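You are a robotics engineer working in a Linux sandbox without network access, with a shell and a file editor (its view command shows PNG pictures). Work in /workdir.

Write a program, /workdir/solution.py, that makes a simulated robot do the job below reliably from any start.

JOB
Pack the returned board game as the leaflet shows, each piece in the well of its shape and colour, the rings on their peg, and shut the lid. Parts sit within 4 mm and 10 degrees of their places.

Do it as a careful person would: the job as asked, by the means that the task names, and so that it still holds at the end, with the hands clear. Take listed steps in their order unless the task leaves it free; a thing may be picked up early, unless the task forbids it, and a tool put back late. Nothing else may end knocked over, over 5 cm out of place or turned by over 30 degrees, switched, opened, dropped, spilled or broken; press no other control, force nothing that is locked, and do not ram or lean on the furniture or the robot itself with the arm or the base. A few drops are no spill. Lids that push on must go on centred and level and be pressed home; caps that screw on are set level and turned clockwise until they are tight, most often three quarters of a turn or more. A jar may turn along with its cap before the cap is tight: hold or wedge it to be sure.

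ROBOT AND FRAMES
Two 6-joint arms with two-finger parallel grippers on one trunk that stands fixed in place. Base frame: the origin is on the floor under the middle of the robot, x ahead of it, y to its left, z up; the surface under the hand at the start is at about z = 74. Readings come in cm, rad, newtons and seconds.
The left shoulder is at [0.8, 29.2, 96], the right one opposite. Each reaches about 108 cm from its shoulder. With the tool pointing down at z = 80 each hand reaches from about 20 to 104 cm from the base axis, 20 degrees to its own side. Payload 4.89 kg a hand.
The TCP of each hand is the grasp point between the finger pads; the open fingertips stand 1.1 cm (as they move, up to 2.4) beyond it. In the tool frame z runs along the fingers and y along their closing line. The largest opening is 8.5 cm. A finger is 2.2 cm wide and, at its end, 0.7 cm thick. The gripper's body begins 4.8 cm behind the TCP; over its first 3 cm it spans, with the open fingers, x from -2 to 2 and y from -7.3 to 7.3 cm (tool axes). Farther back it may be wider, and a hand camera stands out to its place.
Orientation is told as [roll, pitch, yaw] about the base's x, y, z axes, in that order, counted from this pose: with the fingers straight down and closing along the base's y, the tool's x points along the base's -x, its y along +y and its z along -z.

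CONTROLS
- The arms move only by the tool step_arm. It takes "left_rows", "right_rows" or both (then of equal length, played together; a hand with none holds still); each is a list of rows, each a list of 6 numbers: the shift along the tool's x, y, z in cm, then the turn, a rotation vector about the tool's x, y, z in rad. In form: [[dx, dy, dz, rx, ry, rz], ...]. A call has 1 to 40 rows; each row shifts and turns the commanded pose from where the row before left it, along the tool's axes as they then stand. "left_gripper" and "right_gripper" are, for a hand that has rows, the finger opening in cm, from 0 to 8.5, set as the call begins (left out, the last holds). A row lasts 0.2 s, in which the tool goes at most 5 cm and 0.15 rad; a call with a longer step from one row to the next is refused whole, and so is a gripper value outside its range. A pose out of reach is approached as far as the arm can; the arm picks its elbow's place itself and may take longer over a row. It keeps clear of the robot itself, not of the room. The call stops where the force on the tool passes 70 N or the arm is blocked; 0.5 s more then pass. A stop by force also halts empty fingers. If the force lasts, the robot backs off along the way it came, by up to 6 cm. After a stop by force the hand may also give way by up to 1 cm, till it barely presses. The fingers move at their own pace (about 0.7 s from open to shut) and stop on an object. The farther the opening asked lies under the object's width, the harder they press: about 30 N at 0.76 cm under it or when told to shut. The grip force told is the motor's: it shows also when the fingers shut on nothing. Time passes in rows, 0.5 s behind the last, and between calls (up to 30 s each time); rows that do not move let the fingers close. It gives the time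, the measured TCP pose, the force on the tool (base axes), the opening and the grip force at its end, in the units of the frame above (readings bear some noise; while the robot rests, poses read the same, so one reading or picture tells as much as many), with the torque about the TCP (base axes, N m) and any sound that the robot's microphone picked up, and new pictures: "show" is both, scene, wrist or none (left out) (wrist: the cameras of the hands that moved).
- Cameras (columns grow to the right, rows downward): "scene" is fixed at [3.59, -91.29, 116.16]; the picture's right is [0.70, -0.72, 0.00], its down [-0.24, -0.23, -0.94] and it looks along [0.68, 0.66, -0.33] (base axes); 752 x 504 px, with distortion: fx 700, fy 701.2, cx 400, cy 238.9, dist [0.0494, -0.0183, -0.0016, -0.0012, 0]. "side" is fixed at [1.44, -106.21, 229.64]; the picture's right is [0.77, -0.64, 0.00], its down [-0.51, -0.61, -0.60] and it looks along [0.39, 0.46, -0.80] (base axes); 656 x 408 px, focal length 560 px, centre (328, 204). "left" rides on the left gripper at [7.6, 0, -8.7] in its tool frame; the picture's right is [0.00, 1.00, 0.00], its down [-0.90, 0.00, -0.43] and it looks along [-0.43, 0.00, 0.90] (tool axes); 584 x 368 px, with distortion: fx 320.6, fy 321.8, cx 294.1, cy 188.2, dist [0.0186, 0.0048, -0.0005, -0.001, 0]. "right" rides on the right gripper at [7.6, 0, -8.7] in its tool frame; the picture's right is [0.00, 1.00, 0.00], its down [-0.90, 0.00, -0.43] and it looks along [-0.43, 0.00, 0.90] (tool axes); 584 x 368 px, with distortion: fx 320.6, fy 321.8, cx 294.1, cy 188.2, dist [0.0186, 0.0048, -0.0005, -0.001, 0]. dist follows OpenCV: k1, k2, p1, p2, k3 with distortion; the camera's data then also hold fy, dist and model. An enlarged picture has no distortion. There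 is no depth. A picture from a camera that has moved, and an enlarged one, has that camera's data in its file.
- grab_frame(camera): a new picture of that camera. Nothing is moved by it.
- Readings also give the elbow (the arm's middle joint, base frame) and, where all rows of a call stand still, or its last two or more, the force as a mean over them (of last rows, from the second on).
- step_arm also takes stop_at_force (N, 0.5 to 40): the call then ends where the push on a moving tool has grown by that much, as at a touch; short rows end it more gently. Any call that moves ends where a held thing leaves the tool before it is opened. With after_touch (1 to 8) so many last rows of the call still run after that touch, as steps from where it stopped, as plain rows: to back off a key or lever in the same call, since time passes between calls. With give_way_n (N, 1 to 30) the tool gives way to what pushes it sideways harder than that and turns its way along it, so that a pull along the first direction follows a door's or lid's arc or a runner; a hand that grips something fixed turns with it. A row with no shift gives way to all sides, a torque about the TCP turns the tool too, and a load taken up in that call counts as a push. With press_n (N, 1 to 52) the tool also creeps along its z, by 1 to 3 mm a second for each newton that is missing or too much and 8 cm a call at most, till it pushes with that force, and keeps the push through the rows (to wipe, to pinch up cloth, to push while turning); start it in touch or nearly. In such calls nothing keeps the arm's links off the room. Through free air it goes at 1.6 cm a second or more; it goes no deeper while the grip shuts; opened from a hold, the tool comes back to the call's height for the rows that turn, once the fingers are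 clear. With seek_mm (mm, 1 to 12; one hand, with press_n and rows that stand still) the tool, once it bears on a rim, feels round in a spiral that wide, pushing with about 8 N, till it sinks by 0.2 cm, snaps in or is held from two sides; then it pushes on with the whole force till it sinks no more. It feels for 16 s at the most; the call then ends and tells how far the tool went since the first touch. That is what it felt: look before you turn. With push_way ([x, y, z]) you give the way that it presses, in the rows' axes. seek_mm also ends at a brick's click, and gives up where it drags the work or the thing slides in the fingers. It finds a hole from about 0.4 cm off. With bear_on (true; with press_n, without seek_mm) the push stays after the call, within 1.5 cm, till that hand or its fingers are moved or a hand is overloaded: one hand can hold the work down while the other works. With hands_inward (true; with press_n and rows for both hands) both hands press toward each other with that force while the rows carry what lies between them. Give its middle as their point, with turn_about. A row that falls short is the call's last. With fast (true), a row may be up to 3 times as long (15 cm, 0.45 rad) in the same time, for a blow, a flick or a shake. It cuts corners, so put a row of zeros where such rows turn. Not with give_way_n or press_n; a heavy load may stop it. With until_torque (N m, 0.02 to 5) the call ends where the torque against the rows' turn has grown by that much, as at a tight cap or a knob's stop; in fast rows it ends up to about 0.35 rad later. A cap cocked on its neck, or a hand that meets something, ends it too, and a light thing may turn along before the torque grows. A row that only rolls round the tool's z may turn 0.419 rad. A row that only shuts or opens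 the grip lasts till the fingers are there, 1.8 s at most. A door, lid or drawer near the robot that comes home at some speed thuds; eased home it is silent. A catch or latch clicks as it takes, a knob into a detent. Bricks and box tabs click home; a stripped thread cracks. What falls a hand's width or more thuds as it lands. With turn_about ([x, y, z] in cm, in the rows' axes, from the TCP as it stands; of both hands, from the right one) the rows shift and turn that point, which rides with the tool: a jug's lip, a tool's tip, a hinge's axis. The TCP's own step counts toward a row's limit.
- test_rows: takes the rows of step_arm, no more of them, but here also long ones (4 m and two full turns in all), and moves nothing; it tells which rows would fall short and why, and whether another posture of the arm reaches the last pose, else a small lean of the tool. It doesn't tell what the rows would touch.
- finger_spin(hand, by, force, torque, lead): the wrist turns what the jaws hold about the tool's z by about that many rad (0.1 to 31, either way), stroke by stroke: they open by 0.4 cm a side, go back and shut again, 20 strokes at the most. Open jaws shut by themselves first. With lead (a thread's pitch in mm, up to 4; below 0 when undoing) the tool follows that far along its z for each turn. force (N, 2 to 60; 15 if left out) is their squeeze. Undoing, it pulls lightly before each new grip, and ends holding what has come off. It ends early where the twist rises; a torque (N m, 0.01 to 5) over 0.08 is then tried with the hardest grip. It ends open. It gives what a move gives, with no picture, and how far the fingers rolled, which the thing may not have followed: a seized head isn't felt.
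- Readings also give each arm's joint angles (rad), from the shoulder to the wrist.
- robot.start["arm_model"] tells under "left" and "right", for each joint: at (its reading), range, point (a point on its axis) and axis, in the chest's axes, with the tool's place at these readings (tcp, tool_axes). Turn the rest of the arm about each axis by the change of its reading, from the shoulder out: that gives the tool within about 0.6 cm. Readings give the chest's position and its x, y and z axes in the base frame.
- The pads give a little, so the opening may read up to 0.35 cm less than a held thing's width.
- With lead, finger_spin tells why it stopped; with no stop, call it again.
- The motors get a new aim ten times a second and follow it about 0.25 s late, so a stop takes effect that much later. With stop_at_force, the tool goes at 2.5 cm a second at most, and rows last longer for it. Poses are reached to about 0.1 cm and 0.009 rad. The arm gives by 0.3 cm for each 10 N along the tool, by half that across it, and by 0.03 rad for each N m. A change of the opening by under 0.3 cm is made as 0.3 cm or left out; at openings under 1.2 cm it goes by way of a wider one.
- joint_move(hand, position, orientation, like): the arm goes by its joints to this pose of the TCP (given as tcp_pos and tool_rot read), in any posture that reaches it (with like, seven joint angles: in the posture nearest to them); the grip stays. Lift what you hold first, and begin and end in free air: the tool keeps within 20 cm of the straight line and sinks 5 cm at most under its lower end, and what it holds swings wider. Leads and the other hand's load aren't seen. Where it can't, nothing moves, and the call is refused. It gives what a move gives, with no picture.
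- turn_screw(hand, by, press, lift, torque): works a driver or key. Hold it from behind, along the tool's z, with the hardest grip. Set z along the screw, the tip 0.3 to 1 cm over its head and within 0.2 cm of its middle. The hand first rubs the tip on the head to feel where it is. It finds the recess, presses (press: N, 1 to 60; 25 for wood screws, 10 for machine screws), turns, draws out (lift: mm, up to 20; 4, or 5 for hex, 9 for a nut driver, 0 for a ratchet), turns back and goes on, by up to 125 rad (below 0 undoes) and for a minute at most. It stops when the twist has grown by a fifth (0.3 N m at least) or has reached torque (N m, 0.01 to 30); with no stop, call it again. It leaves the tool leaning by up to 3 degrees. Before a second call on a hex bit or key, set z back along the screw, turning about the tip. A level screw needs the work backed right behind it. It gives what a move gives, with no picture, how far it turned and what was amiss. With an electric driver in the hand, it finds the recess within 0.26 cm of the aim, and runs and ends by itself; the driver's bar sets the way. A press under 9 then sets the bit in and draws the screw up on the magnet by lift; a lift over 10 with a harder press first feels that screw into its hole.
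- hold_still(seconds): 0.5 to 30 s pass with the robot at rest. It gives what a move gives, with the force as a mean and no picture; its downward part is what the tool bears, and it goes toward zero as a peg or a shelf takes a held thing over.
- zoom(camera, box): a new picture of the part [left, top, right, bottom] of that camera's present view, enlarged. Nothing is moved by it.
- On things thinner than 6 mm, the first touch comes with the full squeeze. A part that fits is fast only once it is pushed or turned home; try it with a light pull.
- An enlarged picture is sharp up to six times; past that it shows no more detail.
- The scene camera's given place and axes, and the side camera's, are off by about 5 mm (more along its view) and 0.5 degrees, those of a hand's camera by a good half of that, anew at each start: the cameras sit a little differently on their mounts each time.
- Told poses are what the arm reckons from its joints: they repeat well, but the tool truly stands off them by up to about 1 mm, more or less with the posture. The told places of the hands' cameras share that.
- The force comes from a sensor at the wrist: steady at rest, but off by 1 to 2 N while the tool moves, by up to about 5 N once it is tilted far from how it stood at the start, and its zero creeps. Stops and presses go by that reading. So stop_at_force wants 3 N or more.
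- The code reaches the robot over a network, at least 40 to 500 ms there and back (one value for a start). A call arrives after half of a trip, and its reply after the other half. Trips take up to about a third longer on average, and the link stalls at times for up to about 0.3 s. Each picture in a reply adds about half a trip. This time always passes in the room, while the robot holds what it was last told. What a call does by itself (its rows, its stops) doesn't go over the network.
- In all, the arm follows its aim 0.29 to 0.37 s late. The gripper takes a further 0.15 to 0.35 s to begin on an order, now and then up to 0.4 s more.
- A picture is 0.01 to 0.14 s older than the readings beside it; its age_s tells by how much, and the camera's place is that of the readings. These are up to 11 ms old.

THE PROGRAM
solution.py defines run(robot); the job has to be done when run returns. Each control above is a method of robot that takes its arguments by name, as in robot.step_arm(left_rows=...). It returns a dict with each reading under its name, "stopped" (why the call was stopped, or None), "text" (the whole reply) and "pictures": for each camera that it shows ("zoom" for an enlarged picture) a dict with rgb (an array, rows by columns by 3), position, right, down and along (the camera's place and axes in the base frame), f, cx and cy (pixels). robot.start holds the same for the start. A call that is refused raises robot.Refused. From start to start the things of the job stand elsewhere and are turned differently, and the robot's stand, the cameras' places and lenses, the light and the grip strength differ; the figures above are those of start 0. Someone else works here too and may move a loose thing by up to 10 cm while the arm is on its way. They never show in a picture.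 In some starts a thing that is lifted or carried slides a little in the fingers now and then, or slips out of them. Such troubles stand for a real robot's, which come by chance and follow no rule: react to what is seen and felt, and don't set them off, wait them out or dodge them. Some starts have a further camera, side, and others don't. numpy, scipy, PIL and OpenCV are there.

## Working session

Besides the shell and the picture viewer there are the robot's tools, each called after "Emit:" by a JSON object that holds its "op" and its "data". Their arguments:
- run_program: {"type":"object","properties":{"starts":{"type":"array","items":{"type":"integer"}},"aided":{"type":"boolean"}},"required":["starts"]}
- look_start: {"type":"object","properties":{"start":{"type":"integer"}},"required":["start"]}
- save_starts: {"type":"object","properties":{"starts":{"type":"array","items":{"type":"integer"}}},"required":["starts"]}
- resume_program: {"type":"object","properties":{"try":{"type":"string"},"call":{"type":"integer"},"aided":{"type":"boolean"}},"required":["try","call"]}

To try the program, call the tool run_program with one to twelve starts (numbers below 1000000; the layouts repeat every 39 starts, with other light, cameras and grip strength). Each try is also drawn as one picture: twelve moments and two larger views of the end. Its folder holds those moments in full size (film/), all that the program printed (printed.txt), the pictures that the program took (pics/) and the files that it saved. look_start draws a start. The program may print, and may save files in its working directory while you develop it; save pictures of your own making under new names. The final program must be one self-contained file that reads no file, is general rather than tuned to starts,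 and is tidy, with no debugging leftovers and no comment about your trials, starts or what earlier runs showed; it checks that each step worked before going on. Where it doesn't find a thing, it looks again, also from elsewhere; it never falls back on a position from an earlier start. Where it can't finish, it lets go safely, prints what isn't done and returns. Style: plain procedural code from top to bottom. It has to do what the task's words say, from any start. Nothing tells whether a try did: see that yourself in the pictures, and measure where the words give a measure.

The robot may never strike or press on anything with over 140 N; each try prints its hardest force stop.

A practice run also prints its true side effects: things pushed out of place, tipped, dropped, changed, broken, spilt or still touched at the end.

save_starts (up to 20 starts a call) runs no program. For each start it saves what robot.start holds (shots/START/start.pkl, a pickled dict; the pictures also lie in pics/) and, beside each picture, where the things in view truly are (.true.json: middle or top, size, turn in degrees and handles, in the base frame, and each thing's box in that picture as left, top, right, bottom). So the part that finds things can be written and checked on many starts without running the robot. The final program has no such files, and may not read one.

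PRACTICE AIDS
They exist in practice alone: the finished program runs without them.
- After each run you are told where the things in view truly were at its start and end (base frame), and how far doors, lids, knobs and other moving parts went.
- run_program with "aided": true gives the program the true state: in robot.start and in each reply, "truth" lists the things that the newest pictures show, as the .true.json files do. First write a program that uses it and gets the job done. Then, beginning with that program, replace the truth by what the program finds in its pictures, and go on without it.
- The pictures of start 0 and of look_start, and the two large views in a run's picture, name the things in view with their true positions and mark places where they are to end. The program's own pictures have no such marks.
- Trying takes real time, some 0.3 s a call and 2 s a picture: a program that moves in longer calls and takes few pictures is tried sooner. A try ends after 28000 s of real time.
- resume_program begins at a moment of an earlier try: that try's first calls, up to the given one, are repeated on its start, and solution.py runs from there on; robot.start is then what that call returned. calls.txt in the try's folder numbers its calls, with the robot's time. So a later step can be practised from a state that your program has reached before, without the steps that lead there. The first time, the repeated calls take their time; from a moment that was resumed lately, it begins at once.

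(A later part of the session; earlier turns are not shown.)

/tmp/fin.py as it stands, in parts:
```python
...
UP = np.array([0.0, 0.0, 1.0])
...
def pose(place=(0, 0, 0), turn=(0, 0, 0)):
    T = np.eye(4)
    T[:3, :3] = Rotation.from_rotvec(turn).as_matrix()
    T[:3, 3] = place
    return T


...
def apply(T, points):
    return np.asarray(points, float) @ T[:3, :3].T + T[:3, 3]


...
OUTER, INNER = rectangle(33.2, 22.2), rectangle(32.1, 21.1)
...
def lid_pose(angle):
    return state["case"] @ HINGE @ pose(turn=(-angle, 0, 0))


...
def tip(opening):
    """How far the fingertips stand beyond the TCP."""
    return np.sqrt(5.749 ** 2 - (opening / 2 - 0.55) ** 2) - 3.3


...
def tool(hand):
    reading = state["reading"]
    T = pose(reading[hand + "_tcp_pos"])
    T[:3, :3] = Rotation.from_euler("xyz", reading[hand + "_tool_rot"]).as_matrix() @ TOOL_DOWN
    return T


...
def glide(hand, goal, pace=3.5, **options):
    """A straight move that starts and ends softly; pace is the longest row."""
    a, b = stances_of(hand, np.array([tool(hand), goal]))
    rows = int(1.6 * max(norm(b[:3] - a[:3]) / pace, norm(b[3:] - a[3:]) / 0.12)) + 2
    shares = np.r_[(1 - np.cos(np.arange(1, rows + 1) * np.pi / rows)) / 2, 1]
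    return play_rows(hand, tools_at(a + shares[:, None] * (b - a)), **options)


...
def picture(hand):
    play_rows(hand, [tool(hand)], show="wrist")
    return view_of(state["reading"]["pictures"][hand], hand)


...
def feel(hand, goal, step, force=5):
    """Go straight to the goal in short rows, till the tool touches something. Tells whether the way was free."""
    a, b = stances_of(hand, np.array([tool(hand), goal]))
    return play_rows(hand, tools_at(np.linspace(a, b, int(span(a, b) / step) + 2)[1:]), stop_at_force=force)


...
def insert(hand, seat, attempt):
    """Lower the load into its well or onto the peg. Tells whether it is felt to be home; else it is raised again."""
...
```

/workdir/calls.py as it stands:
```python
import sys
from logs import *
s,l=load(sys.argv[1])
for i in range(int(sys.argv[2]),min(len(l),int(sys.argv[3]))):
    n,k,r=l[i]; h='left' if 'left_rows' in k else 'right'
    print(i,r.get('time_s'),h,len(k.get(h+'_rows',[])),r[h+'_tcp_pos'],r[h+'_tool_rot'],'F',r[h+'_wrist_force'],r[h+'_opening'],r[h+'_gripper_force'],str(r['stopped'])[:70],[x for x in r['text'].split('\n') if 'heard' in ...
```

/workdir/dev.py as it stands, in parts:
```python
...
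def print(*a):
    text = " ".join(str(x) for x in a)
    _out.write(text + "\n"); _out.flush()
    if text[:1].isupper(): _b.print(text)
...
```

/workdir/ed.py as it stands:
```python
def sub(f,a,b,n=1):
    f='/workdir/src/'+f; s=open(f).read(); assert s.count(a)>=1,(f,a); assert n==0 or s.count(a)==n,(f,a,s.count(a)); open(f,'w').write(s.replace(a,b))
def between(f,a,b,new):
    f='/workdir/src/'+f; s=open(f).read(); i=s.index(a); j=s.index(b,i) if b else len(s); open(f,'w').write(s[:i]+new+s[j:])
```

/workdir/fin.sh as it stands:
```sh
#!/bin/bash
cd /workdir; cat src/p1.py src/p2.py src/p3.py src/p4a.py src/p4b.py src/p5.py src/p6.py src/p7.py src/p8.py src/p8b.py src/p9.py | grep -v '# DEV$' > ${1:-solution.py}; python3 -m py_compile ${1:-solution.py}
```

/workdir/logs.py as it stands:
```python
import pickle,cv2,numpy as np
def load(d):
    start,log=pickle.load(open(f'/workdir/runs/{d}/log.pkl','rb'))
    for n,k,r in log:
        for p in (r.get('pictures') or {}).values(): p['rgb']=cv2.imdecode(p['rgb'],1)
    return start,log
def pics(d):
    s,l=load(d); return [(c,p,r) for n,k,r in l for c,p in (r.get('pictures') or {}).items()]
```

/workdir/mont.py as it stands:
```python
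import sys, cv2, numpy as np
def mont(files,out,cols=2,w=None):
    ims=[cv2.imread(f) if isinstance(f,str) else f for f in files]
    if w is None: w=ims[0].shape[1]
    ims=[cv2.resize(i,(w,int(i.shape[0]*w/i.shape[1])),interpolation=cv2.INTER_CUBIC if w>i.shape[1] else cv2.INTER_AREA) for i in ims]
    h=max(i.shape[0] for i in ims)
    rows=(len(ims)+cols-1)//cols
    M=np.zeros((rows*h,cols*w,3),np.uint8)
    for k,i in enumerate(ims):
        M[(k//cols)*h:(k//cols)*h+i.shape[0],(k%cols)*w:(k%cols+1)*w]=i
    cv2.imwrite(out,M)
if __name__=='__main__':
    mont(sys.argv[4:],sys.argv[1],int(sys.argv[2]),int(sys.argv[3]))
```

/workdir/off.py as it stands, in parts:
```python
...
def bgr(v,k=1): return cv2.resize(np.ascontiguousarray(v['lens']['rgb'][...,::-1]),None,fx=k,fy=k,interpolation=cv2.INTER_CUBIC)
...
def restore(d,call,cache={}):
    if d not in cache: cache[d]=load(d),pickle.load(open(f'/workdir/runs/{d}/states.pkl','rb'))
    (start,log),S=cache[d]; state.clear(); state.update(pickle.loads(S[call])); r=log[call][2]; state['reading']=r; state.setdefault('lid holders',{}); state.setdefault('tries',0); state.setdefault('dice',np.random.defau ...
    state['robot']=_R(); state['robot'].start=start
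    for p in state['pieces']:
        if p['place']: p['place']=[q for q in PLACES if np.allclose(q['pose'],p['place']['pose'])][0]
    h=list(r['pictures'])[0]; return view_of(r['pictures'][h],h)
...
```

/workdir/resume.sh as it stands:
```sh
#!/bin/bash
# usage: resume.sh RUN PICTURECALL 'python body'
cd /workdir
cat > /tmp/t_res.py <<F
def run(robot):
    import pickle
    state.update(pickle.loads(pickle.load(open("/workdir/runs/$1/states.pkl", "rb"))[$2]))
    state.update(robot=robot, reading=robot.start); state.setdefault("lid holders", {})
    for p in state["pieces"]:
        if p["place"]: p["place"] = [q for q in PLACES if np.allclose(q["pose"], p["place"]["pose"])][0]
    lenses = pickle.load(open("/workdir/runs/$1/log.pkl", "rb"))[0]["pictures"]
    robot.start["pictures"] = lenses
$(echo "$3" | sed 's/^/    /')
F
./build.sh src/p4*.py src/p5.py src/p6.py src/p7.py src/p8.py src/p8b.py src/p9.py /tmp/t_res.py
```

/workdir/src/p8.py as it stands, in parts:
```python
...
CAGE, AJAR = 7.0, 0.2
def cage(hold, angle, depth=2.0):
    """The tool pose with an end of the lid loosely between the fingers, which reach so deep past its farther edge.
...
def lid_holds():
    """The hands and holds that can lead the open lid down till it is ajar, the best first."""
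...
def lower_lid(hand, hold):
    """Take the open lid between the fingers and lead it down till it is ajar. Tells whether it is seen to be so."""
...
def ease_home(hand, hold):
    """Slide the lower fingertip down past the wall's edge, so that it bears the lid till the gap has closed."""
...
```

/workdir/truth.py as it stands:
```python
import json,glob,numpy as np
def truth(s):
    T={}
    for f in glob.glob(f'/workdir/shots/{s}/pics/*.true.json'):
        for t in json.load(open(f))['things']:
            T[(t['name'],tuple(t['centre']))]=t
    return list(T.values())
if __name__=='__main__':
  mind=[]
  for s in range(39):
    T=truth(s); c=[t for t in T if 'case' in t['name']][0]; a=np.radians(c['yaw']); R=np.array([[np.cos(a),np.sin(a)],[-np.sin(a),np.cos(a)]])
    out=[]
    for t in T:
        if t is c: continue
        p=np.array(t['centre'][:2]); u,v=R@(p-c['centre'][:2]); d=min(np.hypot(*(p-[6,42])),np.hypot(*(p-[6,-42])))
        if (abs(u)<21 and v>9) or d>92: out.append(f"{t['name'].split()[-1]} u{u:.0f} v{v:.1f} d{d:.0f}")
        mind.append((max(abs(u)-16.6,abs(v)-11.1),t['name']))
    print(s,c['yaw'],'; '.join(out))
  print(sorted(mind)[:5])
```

```bash
cd /workdir && d=$(ls runs | tail -1); grep -v "picture at" runs/$d/dev.txt | tr '\n' ' '; python3 calls.py $d 4 32 | awk 'NR==1||NR%2==0'; cat see.py
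```

```text
   ajar 92 0.9920389 Edge [[-1.1, 5.85, 2.14], [1.1, 6.24, 1.49]]    rest 1.2    rest 0.8    rest 0.5    rest 0.2    rest 0    rest -0.2    rest -0.4    rest -0.6   <call 22: ['heard: thud']>    rest -0.9    back 0.15    back 0.3    back 0.6 Took 140 s real, 31 calls 4 1274.0 left 1 [69.99, 8.93, 82.55] [-0.963, -0.03, 0.345] F [-1.1, 1.4, -3.1] 7.08 0.6 None []
5 1275.5 left 2 [70.08, 8.77, 82.64] [-0.955, -0.028, 0.344] F [-1.3, 3.7, -4.3] 7.12 1.9 None []
7 1280.9 left 1 [69.54, 9.48, 81.32] [-0.957, -0.028, 0.344] F [-0.6, 1.2, -3.6] 7.08 0.6 None []
9 1284.1 left 1 [69.69, 9.68, 81.08] [-0.967, -0.023, 0.344] F [-1.5, 0.8, -1.7] 7.03 0.2 None []
11 1287.4 left 1 [69.61, 9.95, 80.73] [-0.956, -0.026, 0.344] F [-0.7, 1.1, -0.6] 7.12 0.0 None []
13 1290.2 left 1 [69.6, 10.06, 80.54] [-0.963, -0.03, 0.353] F [-1.0, 1.9, -0.3] 7.15 0.5 None []
15 1293.3 left 1 [69.54, 10.12, 80.35] [-0.956, -0.028, 0.344] F [0.0, -0.2, -0.1] 7.12 0.1 None []
17 1296.1 left 1 [69.54, 10.35, 80.22] [-0.96, -0.026, 0.344] F [-0.1, 0.8, 0.0] 7.15 0.1 None []
19 1298.9 left 1 [69.49, 10.39, 80.02] [-0.96, -0.026, 0.344] F [0.4, 0.1, 0.6] 7.15 0.0 None []
21 1301.8 left 1 [69.42, 10.49, 79.89] [-0.96, -0.025, 0.344] F [-0.7, 0.4, 0.1] 7.2 0.1 None []
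23 1304.8 left 1 [69.43, 10.7, 79.56] [-0.96, -0.025, 0.344] F [-0.4, 0.3, -1.9] 7.03 0.1 None []
25 1307.8 left 1 [69.41, 10.82, 79.66] [-0.96, -0.025, 0.344] F [-0.3, 1.0, -1.9] 7.03 0.0 None []
27 1310.6 left 1 [69.32, 10.9, 79.74] [-0.96, -0.025, 0.344] F [-0.4, 0.7, -2.1] 7.03 0.1 None []
29 1314.3 left 1 [69.17, 11.21, 79.94] [-0.96, -0.025, 0.344] F [-0.7, 0.7, -1.6] 7.03 0.0 None []
exec(open('off.py').read())
d=sys.argv[1]; ims=[]
for c in sys.argv[2:]:
    v=restore(d,int(c)); im=drawn(v) ; cv2.putText(im,c,(5,25),0,1,(0,0,255),2); ims.append(im)
mont(ims,'v/a.png',2 if len(ims)<5 else 3,(700 if len(ims)<5 else 520) if len(ims)>1 else None)
```

```bash
cd /workdir && export OMP_NUM_THREADS=1 && cat > w12.py <<'EOF'
exec(open('off.py').read())
d='030_start60'; ims=[]
for c in (7,9,11,13,15,19,21,23):
    v=restore(d,c); im=bgr(v,1)[110:330,330:584]; im=cv2.resize(im,None,fx=1.5,fy=1.5,interpolation=cv2.INTER_CUBIC); im=np.uint8(255*(im/255)**0.7); cv2.putText(im,str(c),(5,25),0,1,(0,0,255),2); ims.append(im)
mont(ims,'v/a.png',4,381)
EOF
python3 w12.py
```

```text
(no output)
```

View /workdir/v/a.png

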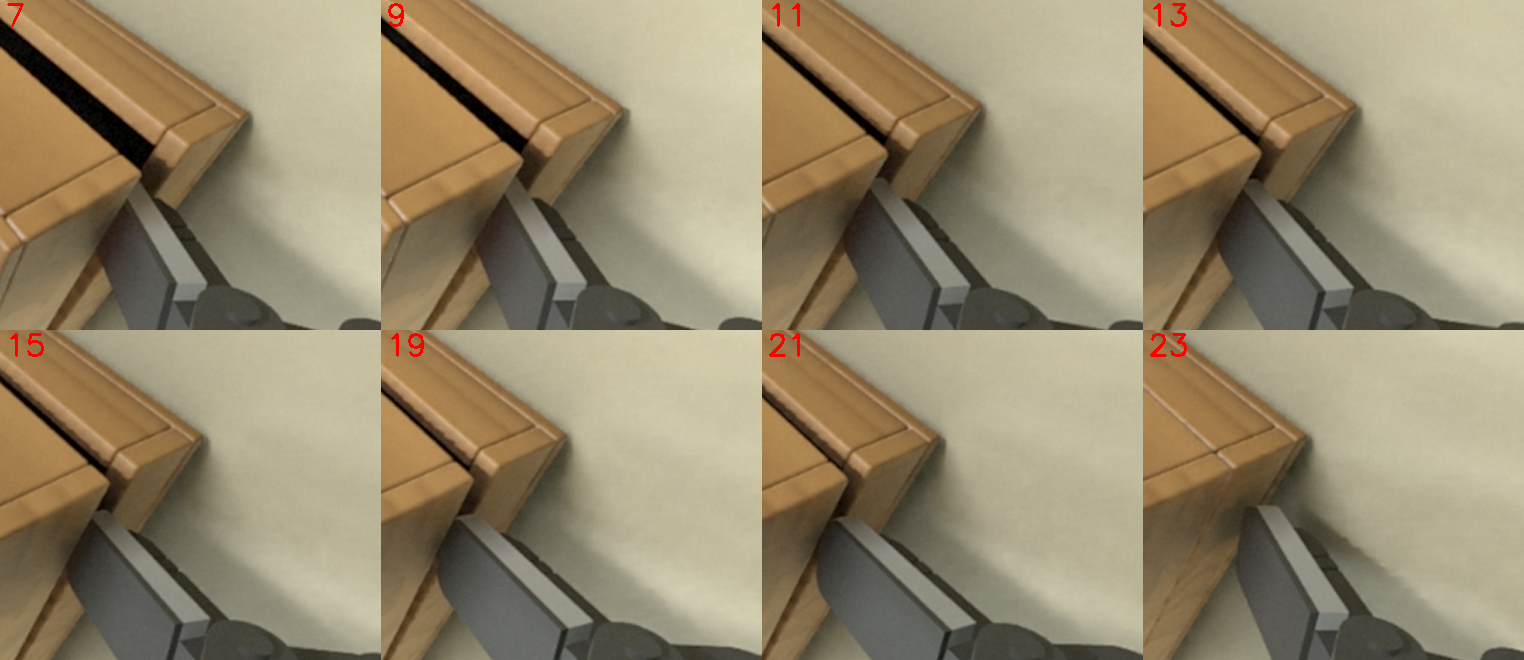

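```bash
cd /workdir && cat > /tmp/body.txt <<'EOF'
hand, hold = lid_holds()[0]
lower_lid(hand, hold)
end, along, _, _, flip = hold
T = cage(hold, AJAR)
ends = apply(inv(T) @ lid_pose(0), [(end * OUTER[2, 0], -along + aside, 0) for aside in (-5, 5)])
edge = np.array([ends[0] + (ends[1] - ends[0]) * (x - ends[0, 0]) / (ends[1] - ends[0])[0] for x in (-1.1, 1.1)])
_, y, z = edge[edge[:, 2].argmin()] + 0.0 * UP
feel(hand, T @ pose((z - tip(CAGE)) * UP), 0.2, 12)
for rest in (1.2, 0.8, 0.6, 0.45, 0.3, 0.15, 0, -0.2, -0.4):
    feel(hand, T @ pose((0, y + flip * (CAGE / 2 + rest), z - tip(CAGE))), 0.1, 12)
    picture(hand)
    print("   rest", rest)
last = tool(hand)
glide(hand, last @ pose(-4 * UP))
EOF
./resume.sh 025_start60 463 "$(cat /tmp/body.txt)"
```

```text
(no output)
```

Emit:
{"op": "resume_program", "data": {"try": "025_start60", "call": 464}}

```text
start 60: the program ran to its end; ended at 1305 s after 25 calls; force stops 0; side effects: none; picture: runs/031_start60/film.png
truly, at the start (base frame, cm): wooden game case middle [78.1, -5.5, 76.2], turned -89.0 degrees; purple card pack middle [63.3, 35.9, 76.1], turned -8.0 degrees; teal card pack middle [70.7, -30.0, 76.1], turned 64.0 degrees; white die middle [82.8, 23.4, 74.9], turned -99.0 degrees; white die middle [95.8, 43.0, 74.9], turned 166.0 degrees; red boat middle [62.2, 14.6, 75.3], turned 128.0 degrees; blue boat middle [83.5, -40.1, 75.3], turned -23.0 degrees; green boat middle [84.8, 31.0, 75.3], turned -168.0 degrees; yellow boat middle [99.8, -19.6, 75.3], turned 108.0 degrees; island tile middle [63.8, 30.4, 74.9], turned -104.0 degrees; island tile middle [59.1, -26.8, 74.9], turned -81.0 degrees; island tile middle [92.6, 35.0, 74.9], turned -8.0 degrees; life ring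 middle [75.3, 21.1, 74.5], turned 28.0 degrees; life ring middle [62.1, 22.9, 74.5], turned -142.0 degrees; life ring middle [63.1, -39.9, 74.5], turned -132.0 degrees; sand timer middle [70.2, -42.0, 76.2], turned -27.0 degrees
truly, at the end (base frame, cm): wooden game case middle [78.1, -5.5, 76.2], turned -89.0 degrees; purple card pack middle [70.8, 5.3, 76.7], turned -89.0 degrees; teal card pack middle [70.9, -3.3, 76.7], turned 91.0 degrees; white die middle [71.1, -17.1, 75.5], turned -89.0 degrees; white die middle [71.1, -11.4, 75.5], turned -180.0 degrees; red boat middle [75.8, 6.0, 75.9], turned -90.0 degrees; blue boat middle [75.9, -1.7, 75.9], turned -89.0 degrees; green boat middle [75.9, -9.4, 75.9], turned -89.0 degrees; yellow boat middle [76.1, -17.1, 75.9], turned -89.0 degrees; sand timer middle [81.0, -12.0, 76.8], turned -28.0 degrees; game case lid middle [78.0, -5.5, 79.5], turned to -0.0 degrees (shut 0.0, open 115.0); leaflet middle [112.0, 27.0, 87.3], turned -95.0 degrees
truly, parts that move: game case lid turns from 0 (shut) to 115 (open) degrees: -0 at the start, -0 to -0 on the way, -0 at the end
Took 133 s real, 25 calls
```

```bash
cd /workdir && export OMP_NUM_THREADS=1; d=$(ls runs | tail -1); grep -v "picture at" runs/$d/dev.txt | tr '\n' ' '; python3 calls.py $d 4 26 | awk 'NR==1||NR%2==0'; sed -i "s/d='030_start60'/d='$d'/; s/(7,9,11,13,15,19,21,23)/(7,9,11,13,15,17,19,21)/" w12.py; python3 w12.py
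```

```text
   ajar 92 1.0    rest 1.2    rest 0.8    rest 0.6    rest 0.45    rest 0.3    rest 0.15    rest 0    rest -0.2    rest -0.4   <call 24: ['heard: thud']> Took 133 s real, 25 calls 4 1274.0 left 1 [69.94, 8.79, 82.73] [-0.956, -0.023, 0.351] F [-1.0, 1.1, -3.3] 7.08 0.0 None []
5 1275.3 left 1 [69.95, 8.93, 82.79] [-0.961, -0.035, 0.344] F [-0.6, 1.0, -4.2] 7.08 0.6 None []
7 1280.6 left 1 [69.66, 9.79, 81.49] [-0.965, -0.028, 0.342] F [-0.6, 1.5, -3.4] 7.08 0.9 None []
9 1283.7 left 1 [69.56, 9.96, 81.13] [-0.957, -0.026, 0.351] F [-0.5, 0.8, -3.6] 7.08 0.4 None []
11 1286.4 left 1 [69.6, 10.04, 81.09] [-0.956, -0.026, 0.342] F [-1.0, 1.2, -2.4] 7.08 0.4 None []
13 1289.3 left 1 [69.53, 10.19, 80.93] [-0.958, -0.026, 0.342] F [-0.5, 0.4, -0.4] 7.03 0.0 None []
15 1292.0 left 1 [69.5, 10.28, 80.79] [-0.965, -0.03, 0.351] F [-0.8, 0.5, -0.2] 7.08 0.0 None []
17 1294.8 left 1 [69.48, 10.28, 80.66] [-0.958, -0.024, 0.342] F [0.0, 0.3, -0.5] 7.08 0.0 None []
19 1297.6 left 1 [69.48, 10.43, 80.51] [-0.956, -0.026, 0.342] F [0.0, 0.9, -0.5] 7.12 0.1 None []
21 1300.4 left 1 [69.38, 10.57, 80.39] [-0.967, -0.022, 0.351] F [-0.2, 2.0, 0.7] 7.12 0.2 None []
23 1303.2 left 1 [69.36, 10.6, 80.24] [-0.961, -0.029, 0.351] F [-1.4, 1.0, -0.2] 7.12 0.1 None []
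```

View /workdir/v/a.png

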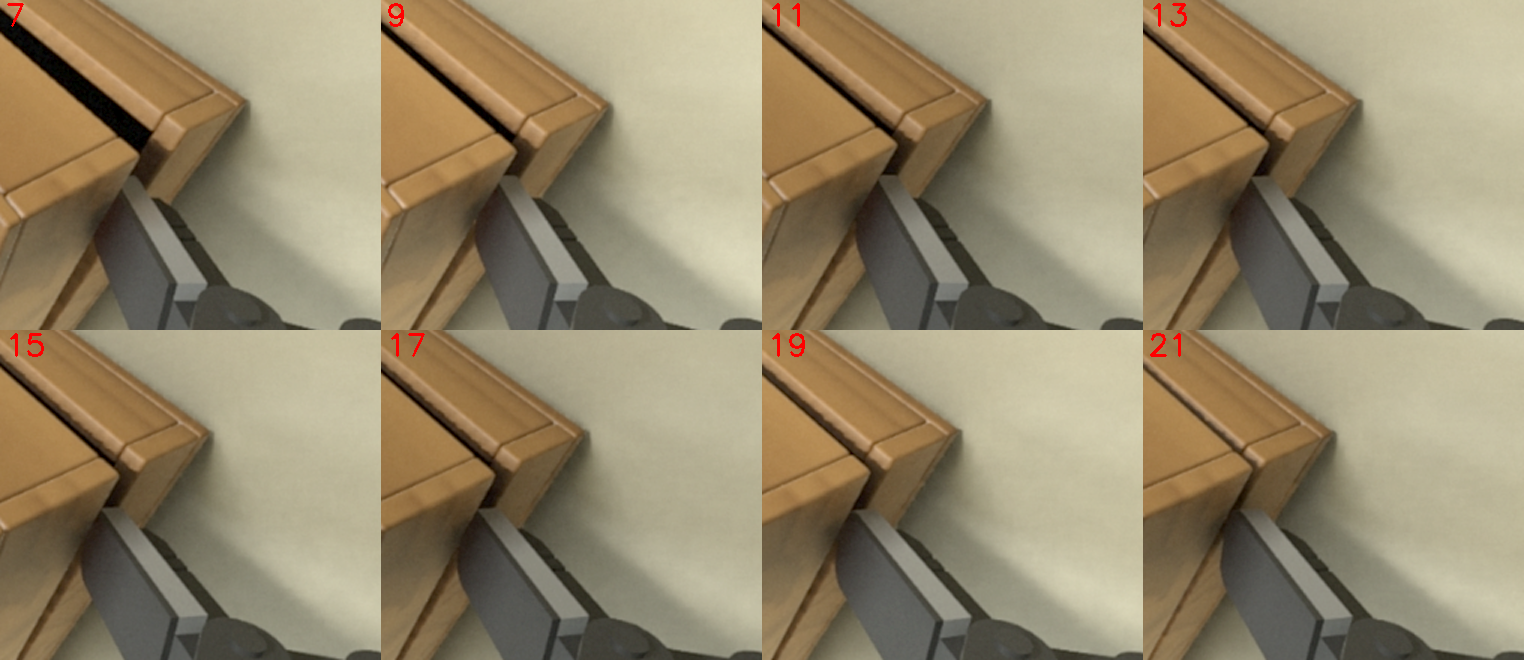

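```bash
cd /workdir && cat > /tmp/e.py <<'EOF'
import sys; sys.path.insert(0,'/workdir')
from ed import *
between('p8.py','''def ease_home''','''def lid_is_shut''','''def ease_home(hand, hold):
    """Slide the lower fingertip down to the wall's edge and slowly out, so that it bears the lid till the gap closes."""
    end, along, _, _, flip = hold
    T = cage(hold, AJAR)
    ends = apply(inv(T) @ lid_pose(0), [(end * OUTER[2, 0], -along + aside, 0) for aside in (-5, 5)])
    edge = np.array([ends[0] + (ends[1] - ends[0]) * (x - ends[0, 0]) / (ends[1] - ends[0])[0] for x in (-1.1, 1.1)])
    _, y, z = edge[edge[:, 2].argmin()] + [0, flip * CAGE / 2, -tip(CAGE)]
    return (feel(hand, T @ pose(z * UP), 0.2, 12) and feel(hand, T @ pose((0, y + 0.2 * flip, z)), 0.1, 12)
            and feel(hand, T @ pose((0, y - 0.5 * flip, z - 0.5)), 0.03, 12) and glide(hand, tool(hand) @ pose(-4 * UP)))


''')
EOF
python3 /tmp/e.py; ./resume.sh 025_start60 463 'print("Shut", shut_lid())'
```

```text
(no output)
```

Emit:
{"op": "resume_program", "data": {"try": "025_start60", "call": 464}}

```text
start 60: the program ran to its end; ended at 1304 s after 13 calls; force stops 0; side effects: none; picture: runs/032_start60/film.png
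truly, at the start (base frame, cm): wooden game case middle [78.1, -5.5, 76.2], turned -89.0 degrees; purple card pack middle [63.3, 35.9, 76.1], turned -8.0 degrees; teal card pack middle [70.7, -30.0, 76.1], turned 64.0 degrees; white die middle [82.8, 23.4, 74.9], turned -99.0 degrees; white die middle [95.8, 43.0, 74.9], turned 166.0 degrees; red boat middle [62.2, 14.6, 75.3], turned 128.0 degrees; blue boat middle [83.5, -40.1, 75.3], turned -23.0 degrees; green boat middle [84.8, 31.0, 75.3], turned -168.0 degrees; yellow boat middle [99.8, -19.6, 75.3], turned 108.0 degrees; island tile middle [63.8, 30.4, 74.9], turned -104.0 degrees; island tile middle [59.1, -26.8, 74.9], turned -81.0 degrees; island tile middle [92.6, 35.0, 74.9], turned -8.0 degrees; life ring middle [75.3, 21.1, 74.5], turned 28.0 degrees; life ring middle [62.1, 22.9, 74.5], turned -142.0 degrees; life ring middle [63.1, -39.9, 74.5], turned -132.0 degrees; sand timer middle [70.2, -42.0, 76.2], turned -27.0 degrees
truly, at the end (base frame, cm): wooden game case middle [78.1, -5.5, 76.2], turned -89.0 degrees; purple card pack middle [70.8, 5.3, 76.7], turned -89.0 degrees; teal card pack middle [70.9, -3.3, 76.7], turned 91.0 degrees; white die middle [71.1, -17.0, 75.5], turned -89.0 degrees; white die middle [71.1, -11.4, 75.5], turned -180.0 degrees; red boat middle [75.8, 6.0, 75.9], turned -90.0 degrees; blue boat middle [75.9, -1.7, 75.9], turned -89.0 degrees; green boat middle [75.9, -9.4, 75.9], turned -89.0 degrees; yellow boat middle [76.1, -17.1, 75.9], turned -89.0 degrees; sand timer middle [81.0, -12.0, 76.8], turned -28.0 degrees; game case lid middle [78.0, -5.5, 79.5], turned to -0.0 degrees (shut 0.0, open 115.0)
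truly, parts that move: game case lid turns from 0 (shut) to 115 (open) degrees: -0 at the start, -0 to -0 on the way, -0 at the end
Shut True
Took 101 s real, 13 calls
```

```bash
cd /workdir && d=$(ls runs | tail -1); cat runs/$d/dev.txt; python3 calls.py $d 4 9
```

```text
   lid left [-1.   19.5   0.96  0.35 -1.  ]
  [picture at call 4, t 1274.0]
   ajar 92 0.98147714
   gap 0.13736939860697817
Shut True
Took 101 s real, 13 calls
4 1274.0 left 1 [69.94, 8.72, 82.69] [-0.958, -0.031, 0.353] F [-0.8, 1.3, -3.3] 7.08 0.3 None []
5 1275.5 left 2 [69.97, 8.88, 82.77] [-0.962, -0.025, 0.343] F [-0.8, 1.3, -4.0] 7.08 0.6 None []
6 1281.7 left 26 [69.49, 10.35, 80.69] [-0.962, -0.023, 0.343] F [-0.8, -0.1, 0.0] 7.08 0.1 None []
7 1288.2 left 28 [69.19, 11.02, 80.48] [-0.957, -0.031, 0.353] F [-0.5, 0.9, -1.8] 7.03 0.0 None []
8 1289.9 left 4 [68.08, 14.06, 82.87] [-0.957, -0.031, 0.353] F [-0.6, 0.7, -2.2] 7.03 0.1 None []
```

```bash
cd /workdir && cat > /tmp/e.py <<'EOF'
import sys; sys.path.insert(0,'/workdir')
from ed import *
sub('p8.py','''    """Slide the lower fingertip down to the wall's edge and slowly out, so that it bears the lid till the gap closes."""''','''    """Bring the lower fingertip down to the wall's edge and draw it slowly out, so that the lid sinks softly."""''')
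sub('p8.py','''    return (feel(hand, T @ pose(z * UP), 0.2, 12) and feel(hand, T @ pose((0, y + 0.2 * flip, z)), 0.1, 12)
            and feel(hand, T @ pose((0, y - 0.5 * flip, z - 0.5)), 0.03, 12) and glide(hand, tool(hand) @ pose(-4 * UP)))
''','''    for shift, step in (((0, 0, z), 0.2), ((0, y + 0.2 * flip, z), 0.1), ((0, y - 0.5 * flip, z - 0.5), 0.03)):
        if not feel(hand, T @ pose(shift), step, 12):
            break
    glide(hand, tool(hand) @ pose(-4 * UP))
''')
EOF
python3 /tmp/e.py; ./fin.sh /tmp/final.py && python3 lint.py /tmp/final.py; BUDGET=1500 ./mk.sh
```

```text
2134 lines
```

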